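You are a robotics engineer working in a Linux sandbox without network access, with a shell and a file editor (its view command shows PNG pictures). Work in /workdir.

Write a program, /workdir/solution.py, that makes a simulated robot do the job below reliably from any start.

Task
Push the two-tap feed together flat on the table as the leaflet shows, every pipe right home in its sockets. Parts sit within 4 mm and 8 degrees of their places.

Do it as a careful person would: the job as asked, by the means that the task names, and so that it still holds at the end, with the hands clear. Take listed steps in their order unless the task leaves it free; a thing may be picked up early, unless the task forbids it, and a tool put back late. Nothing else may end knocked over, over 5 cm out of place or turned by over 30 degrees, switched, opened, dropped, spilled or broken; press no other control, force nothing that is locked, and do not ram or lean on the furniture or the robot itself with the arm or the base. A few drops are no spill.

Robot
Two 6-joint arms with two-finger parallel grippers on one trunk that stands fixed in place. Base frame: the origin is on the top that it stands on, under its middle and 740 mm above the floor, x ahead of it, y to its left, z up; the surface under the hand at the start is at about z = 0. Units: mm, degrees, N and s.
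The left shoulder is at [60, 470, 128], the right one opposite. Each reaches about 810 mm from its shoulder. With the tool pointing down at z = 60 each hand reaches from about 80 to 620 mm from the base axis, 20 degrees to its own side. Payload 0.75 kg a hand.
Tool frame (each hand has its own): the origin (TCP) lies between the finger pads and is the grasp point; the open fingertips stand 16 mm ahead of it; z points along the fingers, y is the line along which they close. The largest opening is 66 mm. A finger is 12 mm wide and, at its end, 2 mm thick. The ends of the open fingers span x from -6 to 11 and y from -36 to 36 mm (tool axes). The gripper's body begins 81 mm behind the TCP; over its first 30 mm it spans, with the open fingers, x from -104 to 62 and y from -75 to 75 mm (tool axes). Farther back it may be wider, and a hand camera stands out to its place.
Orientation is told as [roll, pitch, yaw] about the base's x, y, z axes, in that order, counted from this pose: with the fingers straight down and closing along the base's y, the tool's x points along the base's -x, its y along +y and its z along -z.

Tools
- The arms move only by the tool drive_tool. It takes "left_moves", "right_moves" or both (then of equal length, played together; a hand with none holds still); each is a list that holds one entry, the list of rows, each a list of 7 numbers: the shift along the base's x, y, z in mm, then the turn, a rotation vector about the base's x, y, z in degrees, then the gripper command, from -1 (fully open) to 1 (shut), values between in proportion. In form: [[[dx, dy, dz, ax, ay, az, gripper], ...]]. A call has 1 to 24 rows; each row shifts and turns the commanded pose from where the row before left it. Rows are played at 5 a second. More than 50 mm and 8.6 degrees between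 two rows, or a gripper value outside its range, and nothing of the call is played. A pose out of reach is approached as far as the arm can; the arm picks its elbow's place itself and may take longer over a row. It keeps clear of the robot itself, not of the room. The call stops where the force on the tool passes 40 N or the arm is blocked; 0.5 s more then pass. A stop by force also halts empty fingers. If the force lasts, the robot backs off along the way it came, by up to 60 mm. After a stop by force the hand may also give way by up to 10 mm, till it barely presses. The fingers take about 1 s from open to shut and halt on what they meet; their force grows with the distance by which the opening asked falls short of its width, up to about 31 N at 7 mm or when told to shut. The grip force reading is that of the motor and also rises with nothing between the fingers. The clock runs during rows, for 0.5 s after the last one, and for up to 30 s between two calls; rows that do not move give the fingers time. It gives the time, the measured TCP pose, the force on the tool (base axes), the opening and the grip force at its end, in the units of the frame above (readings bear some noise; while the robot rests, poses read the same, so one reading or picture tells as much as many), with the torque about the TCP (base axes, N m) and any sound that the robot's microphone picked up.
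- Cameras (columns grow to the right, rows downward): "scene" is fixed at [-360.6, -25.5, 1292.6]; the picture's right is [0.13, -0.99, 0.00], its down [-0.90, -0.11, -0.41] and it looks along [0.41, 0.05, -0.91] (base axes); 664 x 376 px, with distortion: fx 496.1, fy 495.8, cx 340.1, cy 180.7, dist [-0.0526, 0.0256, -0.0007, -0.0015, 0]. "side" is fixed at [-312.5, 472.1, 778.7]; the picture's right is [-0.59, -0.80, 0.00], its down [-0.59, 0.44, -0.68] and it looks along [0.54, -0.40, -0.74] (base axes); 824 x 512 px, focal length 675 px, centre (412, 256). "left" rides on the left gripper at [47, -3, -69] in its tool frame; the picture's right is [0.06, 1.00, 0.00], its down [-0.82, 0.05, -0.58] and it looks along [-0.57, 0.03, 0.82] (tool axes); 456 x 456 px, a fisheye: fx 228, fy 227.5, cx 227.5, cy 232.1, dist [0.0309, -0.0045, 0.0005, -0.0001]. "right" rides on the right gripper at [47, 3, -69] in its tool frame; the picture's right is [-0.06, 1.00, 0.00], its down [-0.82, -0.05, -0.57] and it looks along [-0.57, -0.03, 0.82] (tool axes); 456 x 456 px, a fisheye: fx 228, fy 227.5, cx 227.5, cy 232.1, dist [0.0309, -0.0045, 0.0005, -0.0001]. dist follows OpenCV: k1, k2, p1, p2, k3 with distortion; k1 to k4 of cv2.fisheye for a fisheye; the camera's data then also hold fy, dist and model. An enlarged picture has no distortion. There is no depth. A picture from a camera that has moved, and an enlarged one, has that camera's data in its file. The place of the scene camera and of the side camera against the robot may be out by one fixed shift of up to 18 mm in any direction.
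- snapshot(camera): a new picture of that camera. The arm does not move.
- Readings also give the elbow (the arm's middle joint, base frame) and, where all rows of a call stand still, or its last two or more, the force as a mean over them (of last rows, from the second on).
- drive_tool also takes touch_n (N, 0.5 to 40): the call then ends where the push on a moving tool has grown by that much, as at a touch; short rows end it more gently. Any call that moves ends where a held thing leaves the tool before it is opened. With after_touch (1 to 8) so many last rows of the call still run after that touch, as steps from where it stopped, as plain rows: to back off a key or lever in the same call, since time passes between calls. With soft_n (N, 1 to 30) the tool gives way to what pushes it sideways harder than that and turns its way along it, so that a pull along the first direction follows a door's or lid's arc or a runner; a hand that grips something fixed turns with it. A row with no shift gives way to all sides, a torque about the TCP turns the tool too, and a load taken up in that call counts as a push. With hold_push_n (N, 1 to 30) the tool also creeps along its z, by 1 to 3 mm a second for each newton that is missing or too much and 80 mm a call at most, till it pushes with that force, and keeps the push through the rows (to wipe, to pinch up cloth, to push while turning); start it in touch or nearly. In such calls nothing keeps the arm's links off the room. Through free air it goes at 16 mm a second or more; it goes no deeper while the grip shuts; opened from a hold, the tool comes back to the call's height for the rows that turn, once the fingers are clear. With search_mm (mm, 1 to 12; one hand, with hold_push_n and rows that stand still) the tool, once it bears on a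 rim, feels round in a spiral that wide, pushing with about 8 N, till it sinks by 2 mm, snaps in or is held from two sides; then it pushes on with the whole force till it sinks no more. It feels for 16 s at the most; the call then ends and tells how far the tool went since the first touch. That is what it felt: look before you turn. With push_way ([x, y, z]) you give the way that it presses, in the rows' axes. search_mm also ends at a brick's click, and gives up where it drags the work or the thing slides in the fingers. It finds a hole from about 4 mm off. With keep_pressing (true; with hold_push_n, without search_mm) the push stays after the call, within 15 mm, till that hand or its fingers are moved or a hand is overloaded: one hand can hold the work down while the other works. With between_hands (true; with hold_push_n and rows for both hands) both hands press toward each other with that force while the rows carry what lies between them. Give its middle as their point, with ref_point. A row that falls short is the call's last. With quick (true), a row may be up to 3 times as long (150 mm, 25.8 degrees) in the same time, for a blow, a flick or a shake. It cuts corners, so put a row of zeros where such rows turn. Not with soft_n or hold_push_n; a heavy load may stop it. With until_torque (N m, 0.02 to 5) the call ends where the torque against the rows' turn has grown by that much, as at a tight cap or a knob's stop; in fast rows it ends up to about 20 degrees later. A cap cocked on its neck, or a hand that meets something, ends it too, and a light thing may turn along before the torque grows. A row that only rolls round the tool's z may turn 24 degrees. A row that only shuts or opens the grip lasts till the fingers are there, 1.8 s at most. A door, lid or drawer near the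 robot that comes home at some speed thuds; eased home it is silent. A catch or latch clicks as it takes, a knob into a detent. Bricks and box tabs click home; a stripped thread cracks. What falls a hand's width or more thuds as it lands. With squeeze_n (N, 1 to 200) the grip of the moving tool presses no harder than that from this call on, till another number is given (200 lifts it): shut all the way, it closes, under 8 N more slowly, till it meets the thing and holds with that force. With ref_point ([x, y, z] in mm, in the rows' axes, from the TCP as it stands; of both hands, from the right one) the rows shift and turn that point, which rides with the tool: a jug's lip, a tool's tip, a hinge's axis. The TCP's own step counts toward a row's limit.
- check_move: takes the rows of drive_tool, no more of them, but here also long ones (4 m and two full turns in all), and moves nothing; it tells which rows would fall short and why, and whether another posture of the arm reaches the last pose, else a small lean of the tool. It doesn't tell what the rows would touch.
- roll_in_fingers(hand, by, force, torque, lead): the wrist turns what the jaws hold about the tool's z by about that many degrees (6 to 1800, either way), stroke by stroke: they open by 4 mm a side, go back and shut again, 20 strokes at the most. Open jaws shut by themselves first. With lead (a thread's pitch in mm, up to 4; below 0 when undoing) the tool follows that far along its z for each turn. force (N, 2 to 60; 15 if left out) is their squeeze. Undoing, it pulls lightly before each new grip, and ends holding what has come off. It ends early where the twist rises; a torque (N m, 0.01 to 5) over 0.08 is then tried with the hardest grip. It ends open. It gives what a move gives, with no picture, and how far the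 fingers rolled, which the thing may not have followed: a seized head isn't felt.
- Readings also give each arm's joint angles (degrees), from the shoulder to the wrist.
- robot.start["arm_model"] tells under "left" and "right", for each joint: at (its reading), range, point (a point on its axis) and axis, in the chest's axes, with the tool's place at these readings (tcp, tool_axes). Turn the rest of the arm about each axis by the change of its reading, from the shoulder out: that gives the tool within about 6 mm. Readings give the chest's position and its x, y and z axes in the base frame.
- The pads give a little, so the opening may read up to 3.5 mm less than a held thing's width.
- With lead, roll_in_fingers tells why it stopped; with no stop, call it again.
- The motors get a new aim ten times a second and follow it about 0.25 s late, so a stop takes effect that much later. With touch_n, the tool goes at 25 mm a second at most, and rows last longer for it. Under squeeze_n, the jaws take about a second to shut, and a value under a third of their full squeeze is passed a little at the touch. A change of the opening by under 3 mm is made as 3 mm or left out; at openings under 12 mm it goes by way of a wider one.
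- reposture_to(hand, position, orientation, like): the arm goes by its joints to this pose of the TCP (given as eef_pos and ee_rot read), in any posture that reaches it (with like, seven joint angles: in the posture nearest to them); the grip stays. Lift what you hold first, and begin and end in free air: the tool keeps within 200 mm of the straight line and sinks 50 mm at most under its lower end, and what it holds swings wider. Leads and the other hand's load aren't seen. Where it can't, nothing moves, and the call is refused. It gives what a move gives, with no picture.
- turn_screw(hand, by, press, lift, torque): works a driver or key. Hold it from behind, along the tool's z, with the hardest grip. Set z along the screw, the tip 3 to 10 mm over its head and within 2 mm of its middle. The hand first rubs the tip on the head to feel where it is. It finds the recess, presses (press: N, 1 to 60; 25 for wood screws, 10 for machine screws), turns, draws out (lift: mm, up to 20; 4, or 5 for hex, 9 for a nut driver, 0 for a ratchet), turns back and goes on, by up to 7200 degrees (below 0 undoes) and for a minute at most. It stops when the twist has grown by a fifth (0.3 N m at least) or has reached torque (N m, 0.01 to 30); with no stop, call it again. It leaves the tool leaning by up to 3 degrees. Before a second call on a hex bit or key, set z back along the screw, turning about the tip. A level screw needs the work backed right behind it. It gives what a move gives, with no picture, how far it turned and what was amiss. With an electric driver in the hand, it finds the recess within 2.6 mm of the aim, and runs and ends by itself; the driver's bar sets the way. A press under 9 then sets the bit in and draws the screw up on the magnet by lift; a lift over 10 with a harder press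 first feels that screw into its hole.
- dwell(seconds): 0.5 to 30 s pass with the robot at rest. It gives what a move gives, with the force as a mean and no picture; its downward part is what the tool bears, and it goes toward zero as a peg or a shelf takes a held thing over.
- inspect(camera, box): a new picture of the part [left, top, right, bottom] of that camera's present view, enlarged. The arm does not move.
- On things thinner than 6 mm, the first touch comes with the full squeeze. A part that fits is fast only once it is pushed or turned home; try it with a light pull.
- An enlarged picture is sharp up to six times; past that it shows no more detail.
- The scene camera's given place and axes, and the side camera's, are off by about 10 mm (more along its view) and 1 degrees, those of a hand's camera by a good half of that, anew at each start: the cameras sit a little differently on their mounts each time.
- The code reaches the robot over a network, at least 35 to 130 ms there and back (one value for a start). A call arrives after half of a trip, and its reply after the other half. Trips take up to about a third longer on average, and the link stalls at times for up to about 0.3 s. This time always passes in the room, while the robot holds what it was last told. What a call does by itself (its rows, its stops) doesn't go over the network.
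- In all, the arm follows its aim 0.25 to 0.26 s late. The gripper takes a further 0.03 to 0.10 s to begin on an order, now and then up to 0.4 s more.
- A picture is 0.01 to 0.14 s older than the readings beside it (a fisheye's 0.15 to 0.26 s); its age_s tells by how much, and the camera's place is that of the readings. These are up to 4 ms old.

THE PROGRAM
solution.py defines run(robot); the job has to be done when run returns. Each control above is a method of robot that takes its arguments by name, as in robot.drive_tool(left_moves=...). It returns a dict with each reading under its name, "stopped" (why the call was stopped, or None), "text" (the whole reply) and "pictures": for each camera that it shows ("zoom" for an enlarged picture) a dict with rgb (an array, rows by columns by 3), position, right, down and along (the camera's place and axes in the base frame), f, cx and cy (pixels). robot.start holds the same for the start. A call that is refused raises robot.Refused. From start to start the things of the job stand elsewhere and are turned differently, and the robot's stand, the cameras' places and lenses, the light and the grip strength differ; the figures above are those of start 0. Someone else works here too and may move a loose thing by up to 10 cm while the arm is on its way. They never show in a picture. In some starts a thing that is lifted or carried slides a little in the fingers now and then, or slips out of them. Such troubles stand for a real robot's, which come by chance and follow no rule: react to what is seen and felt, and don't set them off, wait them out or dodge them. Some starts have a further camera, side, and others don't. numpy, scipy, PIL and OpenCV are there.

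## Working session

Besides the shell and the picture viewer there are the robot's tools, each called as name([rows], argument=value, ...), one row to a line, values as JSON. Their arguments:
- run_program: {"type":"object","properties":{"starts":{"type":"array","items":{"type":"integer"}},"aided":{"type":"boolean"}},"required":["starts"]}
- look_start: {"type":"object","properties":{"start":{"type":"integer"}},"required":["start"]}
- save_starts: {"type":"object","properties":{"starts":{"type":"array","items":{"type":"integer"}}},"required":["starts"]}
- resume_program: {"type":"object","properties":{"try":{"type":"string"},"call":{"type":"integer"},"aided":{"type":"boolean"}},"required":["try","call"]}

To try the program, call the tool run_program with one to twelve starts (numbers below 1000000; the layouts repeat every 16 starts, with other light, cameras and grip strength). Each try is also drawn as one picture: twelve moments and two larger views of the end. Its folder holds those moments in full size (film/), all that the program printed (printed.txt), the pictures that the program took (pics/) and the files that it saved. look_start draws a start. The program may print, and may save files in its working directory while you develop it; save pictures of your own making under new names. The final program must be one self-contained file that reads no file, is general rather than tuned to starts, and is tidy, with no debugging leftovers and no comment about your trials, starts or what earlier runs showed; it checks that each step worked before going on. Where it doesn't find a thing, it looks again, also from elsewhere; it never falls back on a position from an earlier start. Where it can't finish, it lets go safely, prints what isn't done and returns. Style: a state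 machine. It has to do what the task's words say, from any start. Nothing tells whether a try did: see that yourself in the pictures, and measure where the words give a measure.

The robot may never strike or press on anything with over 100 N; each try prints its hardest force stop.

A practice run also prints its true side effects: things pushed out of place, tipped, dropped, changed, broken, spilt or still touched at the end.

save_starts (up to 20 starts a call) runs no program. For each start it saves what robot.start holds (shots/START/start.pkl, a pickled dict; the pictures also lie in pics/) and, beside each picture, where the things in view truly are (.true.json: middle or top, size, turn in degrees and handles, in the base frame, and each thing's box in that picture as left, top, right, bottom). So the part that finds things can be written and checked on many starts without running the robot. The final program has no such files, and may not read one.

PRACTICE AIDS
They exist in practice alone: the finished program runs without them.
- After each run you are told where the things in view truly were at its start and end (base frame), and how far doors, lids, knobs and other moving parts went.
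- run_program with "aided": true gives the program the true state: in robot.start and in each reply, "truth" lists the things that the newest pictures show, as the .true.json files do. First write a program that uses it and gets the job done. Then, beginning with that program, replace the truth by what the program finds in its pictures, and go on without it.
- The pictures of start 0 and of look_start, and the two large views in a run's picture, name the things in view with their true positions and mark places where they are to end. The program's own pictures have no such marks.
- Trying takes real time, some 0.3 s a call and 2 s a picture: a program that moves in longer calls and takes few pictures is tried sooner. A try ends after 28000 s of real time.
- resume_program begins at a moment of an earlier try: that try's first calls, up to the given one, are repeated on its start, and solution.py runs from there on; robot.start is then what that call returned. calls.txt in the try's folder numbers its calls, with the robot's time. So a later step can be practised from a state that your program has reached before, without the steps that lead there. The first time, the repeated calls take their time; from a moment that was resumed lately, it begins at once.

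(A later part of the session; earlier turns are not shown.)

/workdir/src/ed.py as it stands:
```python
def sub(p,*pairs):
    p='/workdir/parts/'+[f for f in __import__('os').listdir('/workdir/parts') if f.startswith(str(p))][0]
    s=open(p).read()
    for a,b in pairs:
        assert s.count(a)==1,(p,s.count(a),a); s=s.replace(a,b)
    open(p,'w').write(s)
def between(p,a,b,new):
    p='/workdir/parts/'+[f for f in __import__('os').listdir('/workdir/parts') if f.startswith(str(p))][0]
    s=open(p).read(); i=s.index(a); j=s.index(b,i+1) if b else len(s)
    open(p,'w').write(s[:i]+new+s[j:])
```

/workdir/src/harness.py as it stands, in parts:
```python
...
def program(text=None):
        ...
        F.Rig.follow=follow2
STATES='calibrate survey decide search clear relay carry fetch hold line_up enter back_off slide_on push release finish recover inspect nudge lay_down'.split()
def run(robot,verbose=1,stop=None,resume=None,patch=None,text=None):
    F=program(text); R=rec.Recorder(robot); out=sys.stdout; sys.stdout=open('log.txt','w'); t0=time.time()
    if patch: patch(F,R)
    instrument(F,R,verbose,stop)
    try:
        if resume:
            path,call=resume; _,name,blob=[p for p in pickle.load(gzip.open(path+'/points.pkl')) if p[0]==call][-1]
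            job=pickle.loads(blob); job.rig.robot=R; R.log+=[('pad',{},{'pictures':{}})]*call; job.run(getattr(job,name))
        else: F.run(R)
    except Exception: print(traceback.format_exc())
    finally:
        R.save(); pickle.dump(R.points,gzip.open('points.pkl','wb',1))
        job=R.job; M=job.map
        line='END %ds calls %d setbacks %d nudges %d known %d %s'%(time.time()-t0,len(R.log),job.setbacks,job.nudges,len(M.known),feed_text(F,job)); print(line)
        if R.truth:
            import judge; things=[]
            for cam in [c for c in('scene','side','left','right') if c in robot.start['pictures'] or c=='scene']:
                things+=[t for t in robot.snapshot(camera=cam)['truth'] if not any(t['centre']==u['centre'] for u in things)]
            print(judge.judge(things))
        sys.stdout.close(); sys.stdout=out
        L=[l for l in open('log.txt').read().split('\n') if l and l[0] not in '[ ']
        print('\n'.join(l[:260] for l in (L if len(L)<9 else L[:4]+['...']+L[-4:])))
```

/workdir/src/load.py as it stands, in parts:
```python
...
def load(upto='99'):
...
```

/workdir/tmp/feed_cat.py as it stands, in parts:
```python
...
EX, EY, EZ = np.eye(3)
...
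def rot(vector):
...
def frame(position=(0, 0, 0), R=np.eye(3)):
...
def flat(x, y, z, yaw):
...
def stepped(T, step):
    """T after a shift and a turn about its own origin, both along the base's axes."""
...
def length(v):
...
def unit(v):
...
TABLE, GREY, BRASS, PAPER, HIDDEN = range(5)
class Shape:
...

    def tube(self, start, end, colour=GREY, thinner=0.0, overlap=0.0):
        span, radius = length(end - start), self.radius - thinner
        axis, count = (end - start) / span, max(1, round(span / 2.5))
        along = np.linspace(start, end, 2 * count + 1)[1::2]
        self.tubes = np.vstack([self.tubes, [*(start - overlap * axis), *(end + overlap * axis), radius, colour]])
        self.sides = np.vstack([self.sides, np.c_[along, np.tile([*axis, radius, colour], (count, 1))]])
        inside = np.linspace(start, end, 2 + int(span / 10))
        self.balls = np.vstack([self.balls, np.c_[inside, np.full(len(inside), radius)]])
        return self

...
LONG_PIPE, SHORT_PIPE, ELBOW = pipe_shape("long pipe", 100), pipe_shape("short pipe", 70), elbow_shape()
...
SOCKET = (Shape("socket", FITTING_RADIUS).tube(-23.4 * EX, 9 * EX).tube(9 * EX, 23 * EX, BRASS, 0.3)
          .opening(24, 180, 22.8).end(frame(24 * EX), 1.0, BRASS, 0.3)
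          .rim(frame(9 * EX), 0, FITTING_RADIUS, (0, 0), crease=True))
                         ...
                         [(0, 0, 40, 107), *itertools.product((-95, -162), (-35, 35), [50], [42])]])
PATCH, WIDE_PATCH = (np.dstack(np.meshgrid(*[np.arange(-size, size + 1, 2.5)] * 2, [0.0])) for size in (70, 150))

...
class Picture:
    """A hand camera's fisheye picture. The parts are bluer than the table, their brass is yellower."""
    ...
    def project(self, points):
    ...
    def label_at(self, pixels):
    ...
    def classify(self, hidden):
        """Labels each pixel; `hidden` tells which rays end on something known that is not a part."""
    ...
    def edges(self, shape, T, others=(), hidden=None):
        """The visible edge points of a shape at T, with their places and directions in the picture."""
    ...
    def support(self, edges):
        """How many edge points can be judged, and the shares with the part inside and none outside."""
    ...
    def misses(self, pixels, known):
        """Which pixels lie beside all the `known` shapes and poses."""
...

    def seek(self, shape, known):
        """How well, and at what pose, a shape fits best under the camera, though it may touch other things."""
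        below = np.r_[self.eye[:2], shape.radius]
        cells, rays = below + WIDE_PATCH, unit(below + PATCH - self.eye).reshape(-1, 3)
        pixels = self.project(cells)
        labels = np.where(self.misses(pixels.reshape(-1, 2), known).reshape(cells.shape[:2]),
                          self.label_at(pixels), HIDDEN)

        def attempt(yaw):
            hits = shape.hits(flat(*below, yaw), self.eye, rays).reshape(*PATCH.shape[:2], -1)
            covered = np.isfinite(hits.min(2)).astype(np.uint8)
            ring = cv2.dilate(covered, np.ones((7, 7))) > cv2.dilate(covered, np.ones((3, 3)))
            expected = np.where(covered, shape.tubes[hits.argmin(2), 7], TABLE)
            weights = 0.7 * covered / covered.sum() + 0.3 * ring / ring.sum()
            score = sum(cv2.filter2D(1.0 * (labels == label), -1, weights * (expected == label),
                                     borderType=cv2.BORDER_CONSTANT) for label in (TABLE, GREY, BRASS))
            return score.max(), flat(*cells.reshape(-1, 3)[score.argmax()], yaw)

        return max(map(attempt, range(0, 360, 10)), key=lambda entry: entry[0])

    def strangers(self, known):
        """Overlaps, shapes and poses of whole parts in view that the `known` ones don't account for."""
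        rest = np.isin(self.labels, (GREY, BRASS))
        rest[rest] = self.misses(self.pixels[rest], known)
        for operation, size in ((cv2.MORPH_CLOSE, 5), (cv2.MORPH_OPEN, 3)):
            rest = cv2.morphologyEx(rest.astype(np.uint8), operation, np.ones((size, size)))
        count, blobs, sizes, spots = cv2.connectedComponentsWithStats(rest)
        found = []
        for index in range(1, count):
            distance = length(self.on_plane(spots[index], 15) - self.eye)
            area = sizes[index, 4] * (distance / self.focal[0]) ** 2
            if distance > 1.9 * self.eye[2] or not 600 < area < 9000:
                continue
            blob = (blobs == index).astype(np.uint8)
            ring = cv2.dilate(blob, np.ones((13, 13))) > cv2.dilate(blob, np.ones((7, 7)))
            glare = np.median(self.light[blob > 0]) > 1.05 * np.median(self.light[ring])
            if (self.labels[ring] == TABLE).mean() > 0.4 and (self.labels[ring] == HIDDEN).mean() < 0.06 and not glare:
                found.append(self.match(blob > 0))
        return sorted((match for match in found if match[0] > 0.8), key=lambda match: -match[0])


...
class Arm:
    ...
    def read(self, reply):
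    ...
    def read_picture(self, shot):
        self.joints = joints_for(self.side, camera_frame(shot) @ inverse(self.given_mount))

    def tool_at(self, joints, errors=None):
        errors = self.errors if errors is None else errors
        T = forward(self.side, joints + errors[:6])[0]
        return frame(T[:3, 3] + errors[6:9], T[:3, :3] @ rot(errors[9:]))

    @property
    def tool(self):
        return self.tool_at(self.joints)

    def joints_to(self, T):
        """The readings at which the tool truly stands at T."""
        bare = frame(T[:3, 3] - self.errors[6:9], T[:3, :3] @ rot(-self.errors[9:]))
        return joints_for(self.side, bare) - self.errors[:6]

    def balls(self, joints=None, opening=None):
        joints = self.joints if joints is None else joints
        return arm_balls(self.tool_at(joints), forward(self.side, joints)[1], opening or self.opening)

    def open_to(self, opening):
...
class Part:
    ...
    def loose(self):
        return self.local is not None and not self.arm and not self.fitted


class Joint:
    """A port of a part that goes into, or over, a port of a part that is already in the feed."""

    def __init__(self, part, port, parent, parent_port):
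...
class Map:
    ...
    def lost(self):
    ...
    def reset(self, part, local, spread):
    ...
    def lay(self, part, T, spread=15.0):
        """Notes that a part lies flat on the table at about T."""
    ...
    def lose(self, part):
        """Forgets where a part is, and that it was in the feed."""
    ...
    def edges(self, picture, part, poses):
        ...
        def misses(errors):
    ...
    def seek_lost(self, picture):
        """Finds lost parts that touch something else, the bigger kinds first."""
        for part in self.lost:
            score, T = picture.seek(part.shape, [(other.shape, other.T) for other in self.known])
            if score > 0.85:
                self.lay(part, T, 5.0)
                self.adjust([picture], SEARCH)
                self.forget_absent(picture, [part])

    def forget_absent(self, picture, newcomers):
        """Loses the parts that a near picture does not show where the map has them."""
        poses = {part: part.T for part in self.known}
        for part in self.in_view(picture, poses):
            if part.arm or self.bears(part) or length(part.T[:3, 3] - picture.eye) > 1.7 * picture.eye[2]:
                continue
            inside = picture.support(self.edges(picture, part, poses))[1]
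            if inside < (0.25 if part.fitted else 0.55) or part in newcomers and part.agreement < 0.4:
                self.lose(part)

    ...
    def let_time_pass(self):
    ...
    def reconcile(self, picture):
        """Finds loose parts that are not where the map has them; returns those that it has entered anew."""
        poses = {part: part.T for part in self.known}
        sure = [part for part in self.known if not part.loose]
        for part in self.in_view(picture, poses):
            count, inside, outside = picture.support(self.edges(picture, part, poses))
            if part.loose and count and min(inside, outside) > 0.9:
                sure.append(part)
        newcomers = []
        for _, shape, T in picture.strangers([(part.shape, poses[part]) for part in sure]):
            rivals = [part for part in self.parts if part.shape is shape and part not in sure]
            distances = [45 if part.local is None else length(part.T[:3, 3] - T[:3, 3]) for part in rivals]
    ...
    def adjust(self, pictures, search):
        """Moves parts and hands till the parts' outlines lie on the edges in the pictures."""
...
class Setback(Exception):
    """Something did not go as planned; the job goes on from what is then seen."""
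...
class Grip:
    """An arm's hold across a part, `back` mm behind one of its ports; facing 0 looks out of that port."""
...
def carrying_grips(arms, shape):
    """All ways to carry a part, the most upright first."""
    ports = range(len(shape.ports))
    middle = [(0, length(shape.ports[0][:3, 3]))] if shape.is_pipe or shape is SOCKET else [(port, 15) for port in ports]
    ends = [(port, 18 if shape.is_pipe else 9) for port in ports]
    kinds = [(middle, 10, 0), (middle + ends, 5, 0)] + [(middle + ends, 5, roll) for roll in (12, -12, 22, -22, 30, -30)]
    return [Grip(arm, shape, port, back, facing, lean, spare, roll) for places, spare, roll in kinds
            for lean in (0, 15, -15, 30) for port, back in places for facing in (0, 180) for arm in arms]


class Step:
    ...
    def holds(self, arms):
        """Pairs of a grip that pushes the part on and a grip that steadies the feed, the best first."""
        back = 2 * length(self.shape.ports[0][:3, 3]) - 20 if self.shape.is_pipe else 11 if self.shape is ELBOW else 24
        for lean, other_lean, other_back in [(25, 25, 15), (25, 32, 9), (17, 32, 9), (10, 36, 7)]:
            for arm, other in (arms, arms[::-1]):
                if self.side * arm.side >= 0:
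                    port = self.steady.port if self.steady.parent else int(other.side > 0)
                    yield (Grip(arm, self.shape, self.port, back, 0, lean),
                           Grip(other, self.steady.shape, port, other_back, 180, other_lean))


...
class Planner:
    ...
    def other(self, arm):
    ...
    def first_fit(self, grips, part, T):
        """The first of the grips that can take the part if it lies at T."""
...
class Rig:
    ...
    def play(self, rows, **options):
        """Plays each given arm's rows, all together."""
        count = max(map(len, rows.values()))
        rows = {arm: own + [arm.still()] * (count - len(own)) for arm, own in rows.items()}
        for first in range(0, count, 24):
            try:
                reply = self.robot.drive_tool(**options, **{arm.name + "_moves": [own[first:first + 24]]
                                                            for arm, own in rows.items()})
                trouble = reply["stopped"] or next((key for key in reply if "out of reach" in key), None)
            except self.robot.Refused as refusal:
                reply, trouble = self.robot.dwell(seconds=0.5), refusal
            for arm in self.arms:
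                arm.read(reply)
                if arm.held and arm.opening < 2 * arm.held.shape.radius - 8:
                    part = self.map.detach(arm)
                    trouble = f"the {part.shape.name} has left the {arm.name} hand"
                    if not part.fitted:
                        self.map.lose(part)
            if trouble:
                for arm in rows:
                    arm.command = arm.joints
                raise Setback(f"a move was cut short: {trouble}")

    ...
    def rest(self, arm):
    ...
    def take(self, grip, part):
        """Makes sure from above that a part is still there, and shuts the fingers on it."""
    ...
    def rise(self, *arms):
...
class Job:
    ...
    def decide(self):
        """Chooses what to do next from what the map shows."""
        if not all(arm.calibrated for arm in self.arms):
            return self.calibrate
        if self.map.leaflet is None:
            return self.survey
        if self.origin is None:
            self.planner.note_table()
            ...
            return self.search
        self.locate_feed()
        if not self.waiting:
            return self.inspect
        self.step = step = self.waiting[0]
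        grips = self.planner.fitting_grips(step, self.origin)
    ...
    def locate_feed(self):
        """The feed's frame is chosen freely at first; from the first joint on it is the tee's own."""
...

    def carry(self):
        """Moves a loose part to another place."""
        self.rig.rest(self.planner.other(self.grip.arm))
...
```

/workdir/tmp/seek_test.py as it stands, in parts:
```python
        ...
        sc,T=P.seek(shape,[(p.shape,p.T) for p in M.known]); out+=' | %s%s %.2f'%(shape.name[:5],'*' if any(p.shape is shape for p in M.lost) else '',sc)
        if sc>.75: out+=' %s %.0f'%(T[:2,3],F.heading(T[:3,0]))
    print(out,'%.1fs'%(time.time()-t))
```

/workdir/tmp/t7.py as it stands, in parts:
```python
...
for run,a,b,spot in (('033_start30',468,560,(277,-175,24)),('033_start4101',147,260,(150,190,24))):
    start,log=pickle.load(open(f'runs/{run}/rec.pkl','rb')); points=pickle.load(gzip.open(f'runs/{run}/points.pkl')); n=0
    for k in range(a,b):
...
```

View /workdir/tmp/m.png

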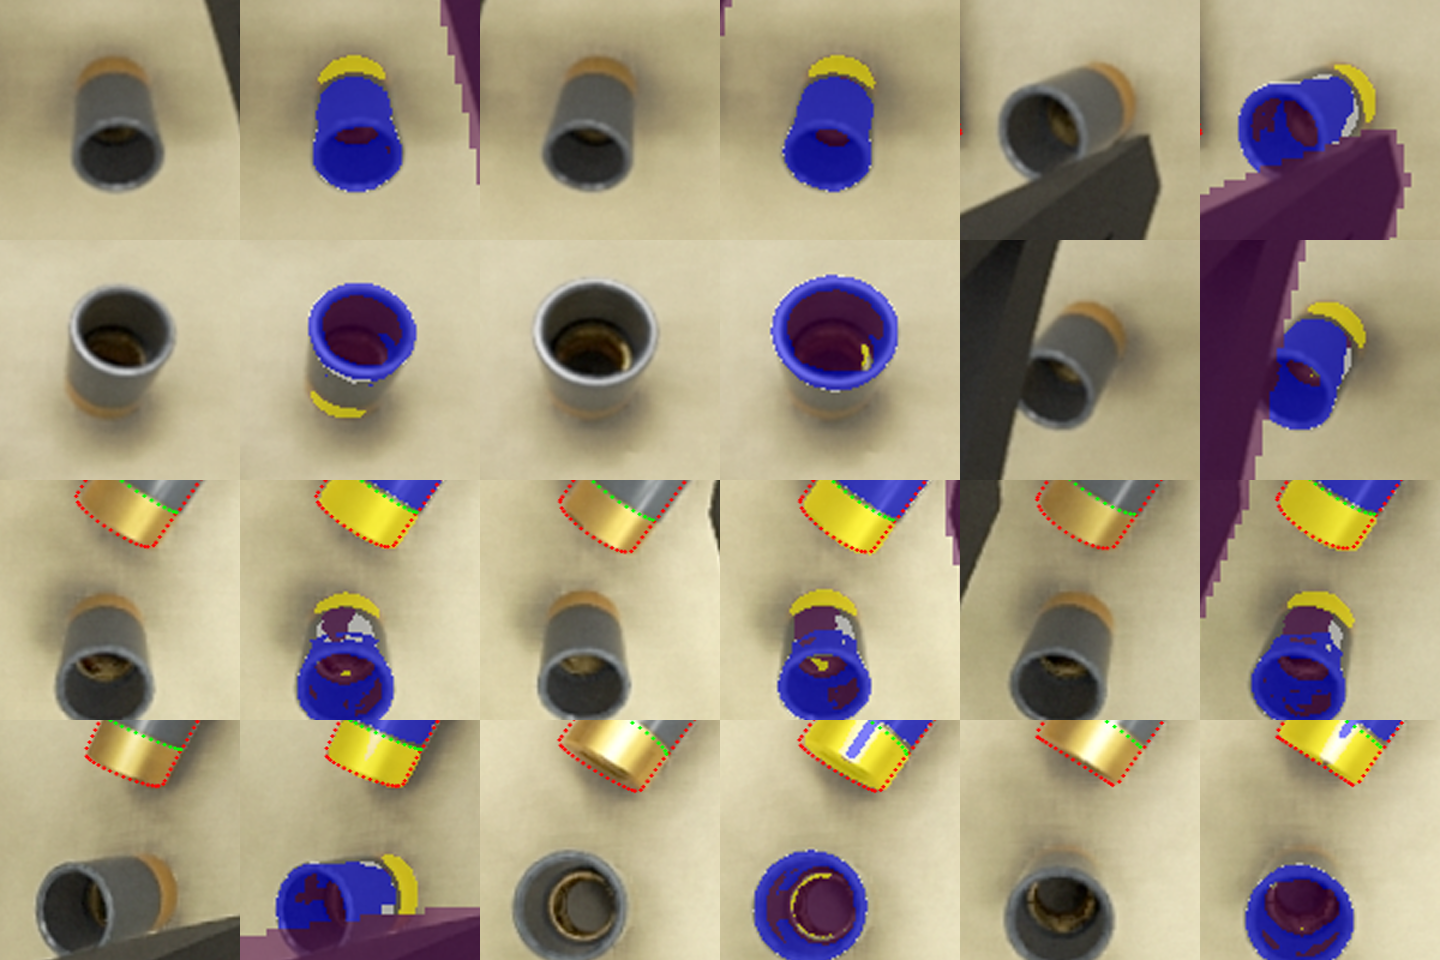

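```bash
cd /workdir && cat > tmp/e20.py <<'E'
import sys; sys.path.insert(0,'src')
from ed import *
between(40,'    def seek(self, shape, known):','    def strangers(self, known):','''    def seek(self, shape, known):
        """How well, and at what pose, a shape fits best near the camera, though it may touch things or stand."""
        cells = np.r_[self.eye[:2], shape.radius] + WIDE_PATCH
        pixels = self.project(cells.reshape(-1, 3))
        labels = np.where(self.misses(pixels, known), self.label_at(pixels), HIDDEN).reshape(cells.shape[:2])

        def attempt(T):
            rays = unit(np.r_[T[:2, 3], shape.radius] + PATCH - self.eye).reshape(-1, 3)
            hits = shape.hits(T, self.eye, rays).reshape(*PATCH.shape[:2], -1)
            covered = np.isfinite(hits.min(2)).astype(np.uint8)
            ring = cv2.dilate(covered, np.ones((7, 7))) > cv2.dilate(covered, np.ones((3, 3)))
            expected = np.where(covered, shape.tubes[hits.argmin(2), 7], TABLE)
            weights = 0.7 * covered / covered.sum() + 0.3 * ring / ring.sum()
            score = sum(cv2.filter2D(1.0 * (labels == label), -1, weights * (expected == label),
                                     borderType=cv2.BORDER_CONSTANT) for label in (TABLE, GREY, BRASS))
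            return score.max(), frame((*cells.reshape(-1, 3)[score.argmax(), :2], T[2, 3]), T[:3, :3])

        poses = [flat(*self.eye[:2], shape.radius, yaw) for yaw in range(0, 360, 10)]
        if shape in (SOCKET, SHORT_PIPE):
            poses += [frame((*self.eye[:2], shape.reach), rot(tilt * EY)) for tilt in (90, -90)]
        return max((attempt(attempt(T)[1]) for T in poses), key=lambda entry: entry[0])

''')
sub(30,('''    def tube(self, start''','''    @property
    def reach(self):
        """The distance from the origin to the first port."""
        return length(self.ports[0][:3, 3])

    def tube(self, start'''))
sub(60,('''                self.lay(part, T, 5.0)
''','''                self.reset(part, T, [5, 5, 0.1, 0.1, 0.1, 5])
'''),('''"""Finds lost parts that touch something else, the bigger kinds first."""''','''"""Finds lost parts that touch something else or stand on end, the bigger kinds first."""'''),
('''        return self.local is not None and not self.arm and not self.fitted
''','''        return self.local is not None and not self.arm and not self.fitted

    @property
    def standing(self):
        return self.loose and abs(self.T[2, 0]) > 0.7
'''),('''        sure = [part for part in self.known if not part.loose]''','''        sure = [part for part in self.known if part.standing or not part.loose]'''))
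sub(70,('''    middle = [(0, length(shape.ports[0][:3, 3]))] if''','''    middle = [(0, shape.reach)] if'''),('''2 * length(self.shape.ports[0][:3, 3]) - 20''','''2 * self.shape.reach - 20'''))
sub(90,('''        self.locate_feed()
        if not self.waiting:''','''        self.locate_feed()
        if any(part.standing for part in self.map.known):
            return self.topple
        if not self.waiting:'''),('''    def carry(self):
''','''    def topple(self):
        """Takes a part that has fallen on its end, and puts it down so far tilted that it settles on its side."""
        self.part = part = next(part for part in self.map.known if part.standing)
        back, facing = (14, 180) if (part.T @ part.shape.ports[0])[2, 0] > 0 else (2 * part.shape.reach - 14, 0)
        for turn, arm in itertools.product(range(0, 360, 30), self.arms):
            T = stepped(part.T, np.r_[0, 0, 0, turn * EZ])
            steep, self.grip = (Grip(arm, part.shape, 0, back, facing, lean) for lean in (60, 30))
            if self.planner.first_fit([steep], part, T):
                part.local = T
                self.rig.rest(self.planner.other(arm))
                self.rig.take(steep, part)
                self.rig.rise(arm)
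                return self.lay_down
        raise Setback(f"the standing {part.shape.name} cannot be taken")

    def carry(self):
'''))
E
python tmp/e20.py; sed -i "s/STATES='calibrate survey decide search clear relay carry/STATES='calibrate survey decide search clear relay topple carry/" src/harness.py; sed -i "s/out+=' %s %.0f'%(T\[:2,3\],F.heading(T\[:3,0\]))/out+=' %s %.0f'%(T[:3,3],F.heading(T[:3,0]))/" tmp/seek_test.py
export OMP_NUM_THREADS=1; python tmp/seek_test.py 033_start30 468 510 | cut -c1-220 > tmp/o1.txt & python tmp/seek_test.py 033_start4101 147 190 | cut -c1-220 > tmp/o2.txt; wait; cat tmp/o1.txt tmp/o2.txt;  python tmp/seek_test.py 032_start4101 82 112;
```

```text
470 eye [ 147. -135.  200.] | tee 0.40 | long  0.45 | elbow 0.45 | short 0.52 | socke* 0.61 1.4s
472 eye [ 159. -180.  199.] | tee 0.44 | long  0.50 | elbow 0.50 | short 0.63 | socke* 0.69 1.4s
474 eye [ 155. -145.  196.] | tee 0.44 | long  0.49 | elbow 0.49 | short 0.58 | socke* 0.65 1.4s
476 eye [240. -87. 197.] | tee 0.40 | long  0.46 | elbow 0.43 | short 0.52 | socke* 0.55 1.4s
478 eye [ 325. -239.  207.] | tee 0.40 | long  0.39 | elbow 0.43 | short 0.50 | socke* 0.55 1.3s
480 eye [ 316. -210.  197.] | tee 0.39 | long  0.38 | elbow 0.43 | short 0.51 | socke* 0.55 1.3s
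482 eye [234. -66. 202.] | tee 0.41 | long  0.48 | elbow 0.46 | short 0.56 | socke* 0.62 1.4s
484 eye [ 255. -234.  200.] | tee 0.41 | long  0.40 | elbow 0.45 | short 0.53 | socke* 0.59 1.4s
486 eye [ 128. -198.  199.] | tee 0.30 | long  0.30 | elbow 0.30 | short 0.30 | socke* 0.30 1.3s
488 eye [ 378. -285.  194.] | tee 0.30 | long  0.30 | elbow 0.30 | short 0.30 | socke* 0.30 1.4s
490 eye [ 284. -294.  207.] | tee 0.35 | long  0.35 | elbow 0.37 | short 0.43 | socke* 0.48 1.3s
492 eye [ 303. -306.  203.] | tee 0.31 | long  0.32 | elbow 0.32 | short 0.34 | socke* 0.42 1.3s
494 eye [ 267. -231.  207.] | tee 0.40 | long  0.39 | elbow 0.44 | short 0.53 | socke* 0.58 1.4s
497 eye [415. 233. 218.] | tee 0.30 | long  0.30 | elbow 0.30 | short 0.30 | socke* 0.51 1.4s
502 eye [ 257. -195.  202.] | tee 0.41 | long  0.41 | elbow 0.45 | short 0.62 | socke* 0.64 1.4s
504 eye [ 232. -210.  208.] | tee 0.41 | long  0.41 | elbow 0.46 | short 0.57 | socke* 0.62 1.3s
506 eye [ 179. -137.  197.] | tee 0.30 | long  0.30 | elbow 0.30 | short 0.30 | socke* 0.30 1.3s
508 eye [ 305. -219.  210.] | tee 0.40 | long  0.38 | elbow 0.43 | short 0.52 | socke* 0.57 1.3s
510 eye [182. -69. 200.] | tee 0.30 | long  0.30 | elbow 0.30 | short 0.30 | socke* 0.30 1.3s
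149 eye [178. 252. 199.] | tee 0.62 | long  0.72 | elbow 0.67 | short 0.76 [ 73. 382.  13.] 0 | socke* 0.61 1.4s
151 eye [181. 269. 203.] | tee 0.69 | long  0.75 | elbow 0.73 | short 0.78 [ 73. 379.  13.] 0 | socke* 0.66 1.3s
153 eye [206. 246. 197.] | tee 0.47 | long  0.54 | elbow 0.54 | short 0.67 | socke* 0.67 1.3s
155 eye [244. 136. 199.] | tee 0.38 | long  0.50 | elbow 0.47 | short 0.57 | socke* 0.51 1.3s
157 eye [162. 164. 201.] | tee 0.39 | long  0.39 | elbow 0.42 | short 0.59 | socke* 0.59 1.3s
159 eye [160. 211. 202.] | tee 0.41 | long  0.42 | elbow 0.46 | short 0.61 | socke* 0.62 1.3s
161 eye [ 78. 288. 205.] | tee 0.72 | long  0.83 [ 63. 381.  13.] 0 | elbow 0.77 [101. 376.  16.] 70 | short 0.82 [ 51. 381.  13.] 0 | socke* 0.74 1.3s
165 eye [  92. -135.  212.] | tee 0.30 | long  0.30 | elbow 0.30 | short 0.30 | socke* 0.30 1.4s
168 eye [281. 206. 203.] | tee 0.48 | long  0.52 | elbow 0.56 | short 0.63 | socke* 0.62 1.3s
171 eye [ 317. -104.  214.] | tee 0.47 | long  0.57 | elbow 0.55 | short 0.67 | socke* 0.53 1.4s
174 eye [ -7. 208. 197.] | tee 0.30 | long  0.30 | elbow 0.30 | short 0.30 | socke* 0.30 1.3s
177 eye [  23. -215.  211.] | tee 0.30 | long  0.30 | elbow 0.30 | short 0.30 | socke* 0.30 1.3s
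180 eye [308. 108. 201.] | tee 0.44 | long  0.51 | elbow 0.51 | short 0.60 | socke* 0.57 1.3s
182 eye [-69.  96. 204.] | tee 0.30 | long  0.30 | elbow 0.30 | short 0.30 | socke* 0.30 1.4s
186 eye [131.  76. 200.] | tee 0.39 | long  0.41 | elbow 0.43 | short 0.48 | socke* 0.56 1.3s
188 eye [ 62. 113. 202.] | tee 0.37 | long  0.38 | elbow 0.40 | short 0.43 | socke* 0.50 1.3s
190 eye [ 51.  80. 199.] | tee 0.35 | long  0.37 | elbow 0.38 | short 0.42 | socke* 0.49 1.3s
84 eye [ 208. -132.  201.] | tee* 0.87 [ 293. -127.   16.] -80 | long  0.84 [ 298. -127.   13.] 90 | elbow 0.86 [ 293. -124.   16.] -90 | short 0.83 [ 298. -139.   13.] 90 | socke 0.73 1.3s
86 eye [ 182. -139.  206.] | tee* 0.72 | long  0.85 [ 297. -127.   13.] 90 | elbow 0.76 [ 312. -127.   16.] 150 | short 0.83 [ 297. -112.   13.] 100 | socke 0.68 1.3s
88 eye [ 152. -131.  206.] | tee* 0.49 | long  0.59 | elbow 0.48 | short 0.59 | socke 0.50 1.3s
90 eye [ 150. -200.  205.] | tee* 0.30 | long  0.37 | elbow 0.36 | short 0.42 | socke 0.39 1.3s
95 eye [240. 127. 202.] | tee* 0.41 | long  0.48 | elbow 0.47 | short 0.54 | socke 0.50 1.3s
97 eye [311. 161. 202.] | tee* 0.44 | long  0.52 | elbow 0.52 | short 0.60 | socke 0.58 1.3s
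99 eye [-31. 146. 207.] | tee* 0.30 | long  0.30 | elbow 0.30 | short 0.30 | socke 0.30 1.3s
101 eye [271.  71. 200.] | tee* 0.55 | long  0.65 | elbow 0.62 | short 0.75 [378. -29.  13.] 90 | socke 0.69 1.4s
104 eye [ 265. -131.  212.] | tee* 0.87 [ 290. -126.   16.] -90 | long  0.87 [ 290. -126.   13.] 90 | elbow 0.87 [ 290. -128.   16.] 10 | short 0.84 [ 292. -138.   13.] 90 | socke 0.83 [ 285. -103.   24.] 0 1.3s
106 eye [ 188. -210.  211.] | tee* 0.78 [ 291. -125.   16.] -90 | long  0.82 [ 293. -125.   13.] 90 | elbow 0.76 [ 311. -123.   16.] 150 | short 0.84 [ 296. -110.   13.] 100 | socke 0.72 1.4s
108 eye [171. -47. 212.] | tee* 0.45 | long  0.55 | elbow 0.54 | short 0.71 | socke 0.60 1.4s
110 eye [117. -65. 212.] | tee* 0.30 | long  0.30 | elbow 0.30 | short 0.30 | socke 0.30 1.3s
112 eye [278. -93. 210.] | tee* 0.80 [ 290. -126.   16.] -80 | long  0.88 [ 290. -126.   13.] 100 | elbow 0.80 [ 313. -118.   16.] 150 | short 0.88 [283. -96.  35.] 0 | socke 0.84 [ 293. -158.   24.] 0 1.3s
```

```bash
cd /workdir && cat > tmp/e21.py <<'E'
import sys; sys.path.insert(0,'src')
from ed import *
sub(40,('''self.label_at(pixels), HIDDEN).reshape(cells.shape[:2])''','''self.label_at(pixels), TABLE).reshape(cells.shape[:2])'''),
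('''            score = sum(cv2.filter2D(1.0 * (labels == label), -1, weights * (expected == label),
                                     borderType=cv2.BORDER_CONSTANT) for label in (TABLE, GREY, BRASS))
''','''            kernels = {label: weights * (expected == label) for label in (TABLE, GREY, BRASS)}
            kernels[HIDDEN] = 0.85 * weights * covered * abs(T[2, 0])  # an upright bore is dark
            score = sum(cv2.filter2D(1.0 * (labels == label), -1, kernel, borderType=cv2.BORDER_CONSTANT)
                        for label, kernel in kernels.items())
'''),('for size in (70, 150))','for size in (70, 180))'))
E
python tmp/e21.py; export OMP_NUM_THREADS=1; python tmp/seek_test.py 033_start30 468 510 | cut -c1-220 > tmp/o1.txt & python tmp/seek_test.py 033_start4101 147 190 | cut -c1-220 > tmp/o2.txt; wait; cat tmp/o1.txt tmp/o2.txt | sed 's/| tee.*| short/| short/';  python tmp/seek_test.py 032_start4101 82 112;
```

```text
470 eye [ 147. -135.  200.] | short 0.74 | socke* 0.83 [ 272. -177.   24.] 0 1.9s
472 eye [ 159. -180.  199.] | short 0.73 | socke* 0.85 [ 276. -178.   24.] 0 1.9s
474 eye [ 155. -145.  196.] | short 0.73 | socke* 0.87 [ 277. -177.   24.] 0 1.9s
476 eye [240. -87. 197.] | short 0.70 | socke* 0.74 1.9s
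478 eye [ 325. -239.  207.] | short 0.75 | socke* 0.75 [ 273. -176.   24.] 0 1.8s
480 eye [ 316. -210.  197.] | short 0.75 [ 351. -335.   35.] 0 | socke* 0.79 [ 273. -175.   24.] 0 1.9s
482 eye [234. -66. 202.] | short 0.71 | socke* 0.77 [ 274. -181.   24.] 0 1.8s
484 eye [ 255. -234.  200.] | short 0.72 | socke* 0.78 [ 273. -177.   24.] 0 1.8s
486 eye [ 128. -198.  199.] | short 0.69 | socke* 0.73 1.9s
488 eye [ 378. -285.  194.] | short 0.69 | socke* 0.74 1.9s
490 eye [ 284. -294.  207.] | short 0.70 | socke* 0.78 [ 274. -174.   24.] 0 1.9s
492 eye [ 303. -306.  203.] | short 0.72 | socke* 0.75 [ 273. -174.   24.] 0 1.9s
494 eye [ 267. -231.  207.] | short 0.73 | socke* 0.79 [ 275. -176.   24.] 0 1.9s
497 eye [415. 233. 218.] | short 0.75 | socke* 0.75 1.9s
502 eye [ 257. -195.  202.] | short 0.84 [ 272. -180.   35.] 0 | socke* 0.86 [ 274. -177.   24.] 0 1.9s
504 eye [ 232. -210.  208.] | short 0.75 | socke* 0.81 [ 275. -180.   24.] 0 1.9s
506 eye [ 179. -137.  197.] | short 0.74 | socke* 0.75 1.9s
508 eye [ 305. -219.  210.] | short 0.75 | socke* 0.81 [ 272. -177.   24.] 0 1.9s
510 eye [182. -69. 200.] | short 0.73 | socke* 0.75 [ 69. -86.  24.] 0 1.9s
149 eye [178. 252. 199.] | short 0.79 [ 53. 382.  13.] 0 | socke* 0.80 [136. 172.  24.] 0 1.9s
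151 eye [181. 269. 203.] | short 0.81 [ 56. 379.  13.] 0 | socke* 0.81 [136. 174.  24.] 0 1.9s
153 eye [206. 246. 197.] | short 0.77 [133. 411.  35.] 0 | socke* 0.81 [133. 174.  24.] 0 1.9s
155 eye [244. 136. 199.] | short 0.71 | socke* 0.76 [134. 171.  24.] 0 1.9s
157 eye [162. 164. 201.] | short 0.82 [142. 172.  35.] 0 | socke* 0.83 [135. 174.  24.] 0 1.8s
159 eye [160. 211. 202.] | short 0.79 [142. 183.  35.] 0 | socke* 0.81 [135. 173.  24.] 0 1.9s
161 eye [ 78. 288. 205.] | short 0.83 [128. 416.  13.] 50 | socke* 0.80 [136. 173.  24.] 0 1.8s
165 eye [  92. -135.  212.] | short 0.74 | socke* 0.75 1.9s
168 eye [281. 206. 203.] | short 0.74 | socke* 0.74 1.9s
171 eye [ 317. -104.  214.] | short 0.70 | socke* 0.69 1.9s
174 eye [ -7. 208. 197.] | short 0.70 | socke* 0.73 1.9s
177 eye [  23. -215.  211.] | short 0.73 | socke* 0.73 1.9s
180 eye [308. 108. 201.] | short 0.73 | socke* 0.74 1.9s
182 eye [-69.  96. 204.] | short 0.71 | socke* 0.71 2.0s
186 eye [131.  76. 200.] | short 0.76 [271. 126.  35.] 0 | socke* 0.79 [136. 176.  24.] 0 1.9s
188 eye [ 62. 113. 202.] | short 0.69 | socke* 0.75 [ 17. 188.  24.] 0 1.9s
190 eye [ 51.  80. 199.] | short 0.67 | socke* 0.73 1.9s
84 eye [ 208. -132.  201.] | tee* 0.90 [ 293. -127.   16.] -80 | long  0.85 [ 296. -127.   13.] 90 | elbow 0.89 [ 293. -124.   16.] -90 | short 0.85 [ 298. -139.   13.] 90 | socke 0.79 [ 286. -114.   24.] 0 1.9s
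86 eye [ 182. -139.  206.] | tee* 0.89 [ 294. -124.   16.] -90 | long  0.87 [ 297. -127.   13.] 90 | elbow 0.89 [ 294. -127.   16.] 10 | short 0.85 [ 297. -112.   13.] 100 | socke 0.77 [ 287. -117.   24.] 0 1.9s
88 eye [ 152. -131.  206.] | tee* 0.75 | long  0.87 [ 300. -126.   13.] 90 | elbow 0.78 [ 312. -126.   16.] 150 | short 0.86 [ 302. -141.   13.] 90 | socke 0.76 [ 285. -116.   24.] 0 2.0s
90 eye [ 150. -200.  205.] | tee* 0.54 | long  0.62 | elbow 0.65 | short 0.74 | socke 0.75 1.9s
95 eye [240. 127. 202.] | tee* 0.42 | long  0.48 | elbow 0.47 | short 0.69 | socke 0.70 1.9s
97 eye [311. 161. 202.] | tee* 0.46 | long  0.53 | elbow 0.53 | short 0.73 | socke 0.74 1.9s
99 eye [-31. 146. 207.] | tee* 0.30 | long  0.30 | elbow 0.30 | short 0.70 | socke 0.70 1.9s
101 eye [271.  71. 200.] | tee* 0.54 | long  0.65 | elbow 0.62 | short 0.75 [378. -34.  13.] 90 | socke 0.75 1.9s
104 eye [ 265. -131.  212.] | tee* 0.89 [ 290. -126.   16.] -90 | long  0.89 [ 290. -126.   13.] 90 | elbow 0.90 [ 290. -128.   16.] 10 | short 0.88 [ 280. -108.   35.] 0 | socke 0.86 [ 285. -103.   24.] 0 1.9s
106 eye [ 188. -210.  211.] | tee* 0.88 [ 291. -123.   16.] -90 | long  0.85 [ 293. -123.   13.] 90 | elbow 0.88 [ 293. -128.   16.] 10 | short 0.86 [ 293. -110.   13.] 100 | socke 0.81 [ 126. -238.   24.] 0 1.9s
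108 eye [171. -47. 212.] | tee* 0.53 | long  0.64 | elbow 0.63 | short 0.76 [ 293. -145.   13.] 110 | socke 0.78 [ 123. -112.   24.] 0 2.0s
110 eye [117. -65. 212.] | tee* 0.30 | long  0.30 | elbow 0.30 | short 0.75 [182. -55.  35.] 0 | socke 0.75 2.0s
112 eye [278. -93. 210.] | tee* 0.81 [ 290. -126.   16.] -80 | long  0.89 [ 290. -128.   13.] 100 | elbow 0.83 [ 310. -126.   16.] 150 | short 0.90 [ 290. -141.   13.] 100 | socke 0.84 [288. -98.  24.] 0 2.0s
```

```bash
cd /workdir && cat > tmp/seek_test2.py <<'E'
import sys,pickle,gzip,time; sys.path[:0]=['src','tmp']
import harness,numpy as np,cv2,dv
F=harness.program(); np.set_printoptions(precision=0,suppress=True,linewidth=200)
run,a,b=sys.argv[1],int(sys.argv[2]),int(sys.argv[3])
start,log=pickle.load(open(f'runs/{run}/rec.pkl','rb')); points=pickle.load(gzip.open(f'runs/{run}/points.pkl'))
for k in range(a,b):
    n,kw,r=log[k]
    if n!='snapshot': continue
    out=''
    for j in range(2):
        job=pickle.loads([p for p in points if p[0]<=k][-1][2]); M=job.map
        if j>=len(M.lost): break
        for arm in M.arms: arm.read([x for x in log[:k] if x[0]=='drive_tool'][-1][2])
        arm=M.arms[kw['camera']=='right']; s=dict(r['pictures'][arm.name]); s['rgb']=cv2.imdecode(s['rgb'],1); arm.read_picture(s); P=F.Picture(s,arm); P.classify(M.hidden)
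        part=M.lost[j]; M.let_time_pass(); M.adjust([P],F.SEARCH)
        sc,T=P.seek(part.shape,[(p.shape,p.T) for p in M.known])
        if sc>.745:
            M.reset(part,T,[5,5,.1,.1,.1,5]); M.adjust([P],F.SEARCH); poses={p:p.T for p in M.known}
            out+=' | %s %.2f %s -> %s seen %d agree %.2f support %s'%(part.shape.name,sc,T[:3,3],part.T[:2,3],part.seen,part.agreement,np.round(P.support(M.edges(P,part,poses)),2).tolist())
    if out: print(k+1,P.eye,out,flush=True)
E
export OMP_NUM_THREADS=1; (python tmp/seek_test2.py 033_start30 468 540; python tmp/seek_test2.py 032_start30 298 345 )> tmp/o1.txt & (python tmp/seek_test2.py 033_start4101 147 220;python tmp/seek_test2.py 032_start4101 82 112;python tmp/seek_test2.py 032_start4101 347 400) > tmp/o2.txt; wait; cat tmp/o1.txt tmp/o2.txt
```

```text
470 [ 147. -135.  200.]  | socket 0.83 [ 272. -177.   24.] -> [ 275. -177.] seen 89 agree 0.72 support [75.0, 0.92, 1.0]
472 [ 159. -180.  199.]  | socket 0.86 [ 276. -178.   24.] -> [ 275. -177.] seen 85 agree 0.70 support [74.0, 0.95, 1.0]
474 [ 155. -145.  197.]  | socket 0.88 [ 277. -177.   24.] -> [ 276. -177.] seen 90 agree 0.73 support [74.0, 0.93, 1.0]
476 [240. -87. 197.]  | socket 0.75 [ 277. -177.   24.] -> [ 275. -177.] seen 75 agree 0.93 support [41.0, 0.76, 1.0]
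478 [ 326. -239.  207.]  | socket 0.76 [ 273. -176.   24.] -> [ 275. -176.] seen 70 agree 0.59 support [56.0, 0.5, 1.0]
480 [ 316. -211.  197.]  | socket 0.78 [ 274. -176.   24.] -> [ 274. -176.] seen 50 agree 0.45 support [61.0, 0.69, 1.0]
482 [234. -66. 202.]  | socket 0.77 [ 272. -180.   24.] -> [ 274. -177.] seen 72 agree 0.82 support [52.0, 0.79, 1.0]
484 [ 256. -235.  200.]  | socket 0.79 [ 276. -175.   24.] -> [ 276. -176.] seen 96 agree 0.83 support [56.0, 0.57, 1.0]
490 [ 285. -294.  207.]  | socket 0.77 [ 275. -174.   24.] -> [ 275. -176.] seen 96 agree 0.79 support [69.0, 0.72, 1.0]
492 [ 304. -306.  202.]  | socket 0.76 [ 246. -392.   24.] -> [ 245. -392.] seen 3 agree 0.25 support [0.0, 1.0, 1.0]
494 [ 268. -231.  207.]  | socket 0.80 [ 275. -176.   24.] -> [ 275. -176.] seen 90 agree 0.81 support [60.0, 0.67, 1.0]
502 [ 257. -194.  202.]  | socket 0.86 [ 275. -177.   24.] -> [ 275. -176.] seen 76 agree 0.69 support [58.0, 0.95, 1.0]
504 [ 233. -209.  208.]  | socket 0.82 [ 275. -177.   24.] -> [ 275. -177.] seen 77 agree 0.69 support [68.0, 0.72, 1.0]
506 [ 179. -137.  197.]  | socket 0.75 [ 244. -157.   24.] -> [ 246. -159.] seen 3 agree 0.38 support [0.0, 1.0, 1.0]
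508 [ 306. -219.  209.]  | socket 0.80 [ 273. -177.   24.] -> [ 274. -176.] seen 61 agree 0.55 support [62.0, 0.68, 1.0]
512 [208. -48. 205.]  | socket 0.75 [ 95. -64.  24.] -> [ 95. -67.] seen 5 agree 0.38 support [0.0, 1.0, 1.0]
514 [241. -96. 197.]  | socket 0.77 [ 273. -176.   24.] -> [ 275. -177.] seen 86 agree 0.73 support [69.0, 0.72, 1.0]
516 [ 414. -146.  206.]  | socket 0.75 [ 321. -111.   24.] -> [ 318. -112.] seen 5 agree 0.33 support [0.0, 1.0, 1.0]
518 [395. -92. 206.]  | socket 0.75 [ 298. -105.   24.] -> [ 296. -107.] seen 7 agree 0.37 support [0.0, 1.0, 1.0]
520 [175. -53. 204.]  | socket 0.85 [ 274. -178.   24.] -> [ 275. -177.] seen 100 agree 0.81 support [73.0, 0.96, 1.0]
526 [ 329. -274.  199.]  | socket 0.79 [ 274. -174.   24.] -> [ 274. -176.] seen 93 agree 0.76 support [68.0, 0.68, 1.0]
528 [ 342. -266.  199.]  | socket 0.78 [ 274. -176.   24.] -> [ 275. -176.] seen 98 agree 0.80 support [63.0, 0.59, 1.0]
530 [ 286. -245.  199.]  | socket 0.78 [ 274. -175.   24.] -> [ 274. -176.] seen 77 agree 0.65 support [62.0, 0.58, 1.0]
534 [ 302. -231.  206.]  | socket 0.79 [ 275. -176.   24.] -> [ 275. -176.] seen 63 agree 0.55 support [66.0, 0.65, 1.0]
536 [ 347. -221.  203.]  | socket 0.77 [ 275. -176.   24.] -> [ 275. -176.] seen 88 agree 0.73 support [64.0, 0.62, 1.0]
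540 [ 191. -295.  195.]  | socket 0.81 [ 276. -175.   24.] -> [ 275. -176.] seen 92 agree 0.75 support [73.0, 0.88, 1.0]
300 [ 78. 134. 213.]  | elbow 0.78 [209. 191.  16.] -> [214. 195.] seen 54 agree 0.62 support [82.0, 0.99, 0.9]
304 [ 82.  88. 213.]  | elbow 0.85 [203. 186.  16.] -> [206. 188.] seen 29 agree 0.31 support [85.0, 0.87, 0.84]
306 [205. 106. 212.]  | elbow 0.93 [215. 196.  16.] -> [215. 197.] seen 71 agree 0.52 support [98.0, 1.0, 0.89]
310 [172.  99. 208.]  | elbow 0.91 [215. 196.  16.] -> [215. 197.] seen 76 agree 0.59 support [90.0, 1.0, 0.88]
314 [ 89. 379. 224.]  | elbow 0.78 [ 91. 376.  16.] -> [ 92. 376.] seen 5 agree 0.06 support [88.0, 1.0, 0.35]
316 [134. 225. 213.]  | elbow 0.79 [228. 207.  16.] -> [224. 205.] seen 31 agree 0.42 support [71.0, 0.72, 0.95]
333 [163.  97. 219.]  | long pipe 0.86 [200. 119.  13.] -> [200. 120.] seen 43 agree 0.43 support [103.0, 1.0, 0.82]
335 [186.  86. 220.]  | long pipe 0.94 [200. 119.  13.] -> [200. 120.] seen 48 agree 0.43 support [112.0, 1.0, 0.85] | elbow 0.86 [210. 192.  16.] -> [213. 197.] seen 60 agree 0.52 support [77.0, 1.0, 0.87]
337 [145.  46. 223.]  | long pipe 0.94 [202. 124.  13.] -> [201. 120.] seen 40 agree 0.35 support [114.0, 1.0, 0.86] | elbow 0.91 [215. 196.  16.] -> [214. 198.] seen 78 agree 0.61 support [89.0, 1.0, 0.88]
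339 [178.  80. 223.]  | long pipe 0.95 [200. 120.  13.] -> [200. 120.] seen 49 agree 0.44 support [112.0, 1.0, 0.84] | elbow 0.93 [213. 197.  16.] -> [214. 198.] seen 71 agree 0.54 support [92.0, 1.0, 0.88]
341 [243. 102. 219.]  | long pipe 0.89 [201. 120.  13.] -> [201. 120.] seen 70 agree 0.71 support [99.0, 1.0, 0.88] | elbow 0.78 [214. 192.  16.] -> [214. 197.] seen 62 agree 0.66 support [80.0, 0.99, 0.88]
343 [200.  62. 220.]  | long pipe 0.95 [200. 120.  13.] -> [201. 120.] seen 58 agree 0.51 support [114.0, 1.0, 0.89] | elbow 0.92 [213. 197.  16.] -> [213. 197.] seen 79 agree 0.60 support [93.0, 1.0, 0.88]
149 [178. 252. 199.]  | socket 0.79 [135. 172.  24.] -> [134. 174.] seen 90 agree 0.75 support [69.0, 0.7, 1.0]
151 [180. 270. 203.]  | socket 0.81 [133. 175.  24.] -> [134. 175.] seen 102 agree 0.84 support [66.0, 0.79, 1.0]
153 [205. 246. 197.]  | socket 0.82 [133. 174.  24.] -> [134. 174.] seen 93 agree 0.77 support [63.0, 0.78, 1.0]
155 [244. 135. 199.]  | socket 0.75 [132. 173.  24.] -> [134. 174.] seen 64 agree 0.89 support [41.0, 0.85, 1.0]
157 [162. 164. 201.]  | socket 0.85 [134. 174.  24.] -> [134. 174.] seen 78 agree 0.71 support [49.0, 0.98, 1.0]
159 [160. 210. 202.]  | socket 0.82 [135. 175.  24.] -> [134. 175.] seen 74 agree 0.67 support [64.0, 0.81, 1.0]
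161 [ 78. 288. 205.]  | socket 0.79 [136. 173.  24.] -> [135. 174.] seen 97 agree 0.80 support [57.0, 0.67, 1.0]
165 [  92. -134.  212.]  | socket 0.75 [ -21. -257.   24.] -> [ -20. -258.] seen 1 agree 0.12 support [0.0, 1.0, 1.0]
168 [281. 205. 203.]  | socket 0.75 [351. 243.  24.] -> [351. 245.] seen 3 agree 0.18 support [0.0, 1.0, 1.0]
186 [131.  76. 200.]  | socket 0.79 [133. 176.  24.] -> [134. 174.] seen 90 agree 0.74 support [64.0, 0.64, 1.0]
192 [126. 111. 200.]  | socket 0.77 [136. 174.  24.] -> [134. 174.] seen 73 agree 0.63 support [57.0, 0.51, 1.0]
196 [ 73. 135. 200.]  | socket 0.76 [133. 175.  24.] -> [134. 174.] seen 71 agree 0.60 support [59.0, 0.53, 1.0]
206 [-20. 175. 202.]  | socket 0.75 [ 21. 245.  24.] -> [ 23. 247.] seen 7 agree 0.54 support [0.0, 1.0, 1.0]
210 [ 82. 326. 202.]  | socket 0.78 [ 31. 381.  24.] -> [ 30. 381.] seen 15 agree 0.13 support [68.0, 1.0, 0.51]
213 [ 90. 253. 198.]  | socket 0.78 [135. 173.  24.] -> [135. 174.] seen 90 agree 0.75 support [61.0, 0.64, 1.0]
215 [ 65. 223. 201.]  | socket 0.76 [135. 173.  24.] -> [135. 174.] seen 84 agree 0.71 support [63.0, 0.6, 1.0]
217 [ 92. 221. 201.]  | socket 0.77 [137. 174.  24.] -> [135. 174.] seen 53 agree 0.46 support [59.0, 0.51, 1.0]
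84 [ 208. -133.  201.]  | tee 0.89 [ 292. -128.   16.] -> [ 291. -126.] seen 120 agree 0.93 support [130.0, 1.0, 0.98]
86 [ 181. -140.  205.]  | tee 0.88 [ 291. -125.   16.] -> [ 290. -126.] seen 121 agree 0.94 support [126.0, 1.0, 0.98]
104 [ 267. -132.  212.]  | tee 0.92 [ 292. -127.   16.] -> [ 292. -128.] seen 109 agree 0.85 support [129.0, 1.0, 0.99]
106 [ 189. -210.  211.]  | tee 0.88 [ 291. -125.   16.] -> [ 291. -126.] seen 120 agree 0.92 support [123.0, 1.0, 0.95]
112 [279. -94. 211.]  | tee 0.82 [ 291. -126.   16.] -> [ 291. -127.] seen 90 agree 0.83 support [107.0, 1.0, 0.99]
351 [ 142. -270.  212.]  | long pipe 0.84 [   6. -329.   13.] -> [   4. -327.] seen 93 agree 0.82 support [114.0, 1.0, 0.96]
353 [ 109. -179.  210.]  | long pipe 0.86 [   4. -326.   13.] -> [   3. -327.] seen 97 agree 0.87 support [112.0, 1.0, 0.89]
361 [  66. -216.  201.]  | long pipe 0.93 [   4. -329.   13.] -> [   3. -328.] seen 99 agree 0.88 support [112.0, 1.0, 0.89]
363 [  56. -275.  207.]  | long pipe 0.93 [   2. -327.   13.] -> [   2. -328.] seen 81 agree 0.71 support [114.0, 1.0, 0.93]
367 [ 126. -294.  209.]  | long pipe 0.82 [ 119. -406.   13.] -> [ 121. -402.] seen 45 agree 0.39 support [111.0, 0.88, 0.54]
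369 [ -31. -256.  208.]  | long pipe 0.85 [   4. -329.   13.] -> [   3. -327.] seen 82 agree 0.80 support [102.0, 1.0, 0.85]
376 [-142. -414.  205.]  | long pipe 0.77 [ -65. -432.   13.] -> [ -65. -430.] seen 44 agree 0.39 support [106.0, 1.0, 0.4]
382 [ 112. -232.  216.]  | long pipe 0.76 [  66. -382.   13.] -> [  65. -380.] seen 42 agree 0.38 support [97.0, 0.93, 0.44]
388 [  31. -218.  213.]  | long pipe 0.77 [  60. -383.   13.] -> [  59. -385.] seen 37 agree 0.36 support [100.0, 1.0, 0.44]
```

```bash
cd /workdir && cat > tmp/e22.py <<'E'
import sys; sys.path.insert(0,'src')
from ed import *
sub(60,('''            if score > 0.85:
''','''            if score > 0.76:
'''),('''                self.forget_absent(picture, [part])
''','''                if part.seen < 50 or part.agreement < 0.5:
                    self.lose(part)
'''),('''            if inside < (0.25 if part.fitted else 0.55) or part in newcomers and part.agreement < 0.4:
''','''            needed = 0.25 if part.fitted or part.standing else 0.55
            if inside < needed or part in newcomers and part.agreement < 0.4:
'''))
E
python tmp/e22.py; cat src/resume_stub.py; sed -n 464,470p runs/033_start30/calls.txt; sed -n 145,149p runs/033_start4101/calls.txt
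```

```text
import sys,glob; sys.path.insert(0,'/workdir/src')
import harness
CASES=[('024_start10',807),('024_start10',251),('024_start9',453),('024_start11',249),('024_start11',605),('024_start11',694),('024_start4',378)]
def run(robot):
    def t(run,k): return float(open(f'/workdir/runs/{run}/calls.txt').read().split('\n')[k-1].split()[1])
    now=robot.dwell(seconds=0.5)['t']
    run,k=min(CASES,key=lambda c:abs(t(*c)+0.6-now))
    print(run,k)
    harness.run(robot,verbose=2,resume=('/workdir/runs/'+run,k),stop=lambda j,n:n in('decide','recover'))
464 779.9 s drive_tool
465 782.0 s drive_tool
466 784.2 s drive_tool
467 785.2 s drive_tool
468 786.6 s drive_tool
469 788.6 s drive_tool
470 788.6 s snapshot
145 282.3 s drive_tool
146 283.7 s drive_tool
147 284.6 s drive_tool
148 286.6 s drive_tool
149 286.7 s snapshot
```

```bash
cd /workdir && cat > solution.py <<'E'
import sys,glob; sys.path.insert(0,'/workdir/src')
import harness
CASES=[('033_start30',468),('033_start4101',147)]
def run(robot):
    def t(run,k): return float(open(f'/workdir/runs/{run}/calls.txt').read().split('\n')[k-1].split()[1])
    now=robot.dwell(seconds=0.5)['t']
    run,k=min(CASES,key=lambda c:abs(t(*c)+0.6-now))
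    print(run,k)
    harness.run(robot,verbose=2,resume=('/workdir/runs/'+run,k),stop=lambda j,n:n in('fetch',) or j.setbacks>9)
E
```

```text
(no output)
```

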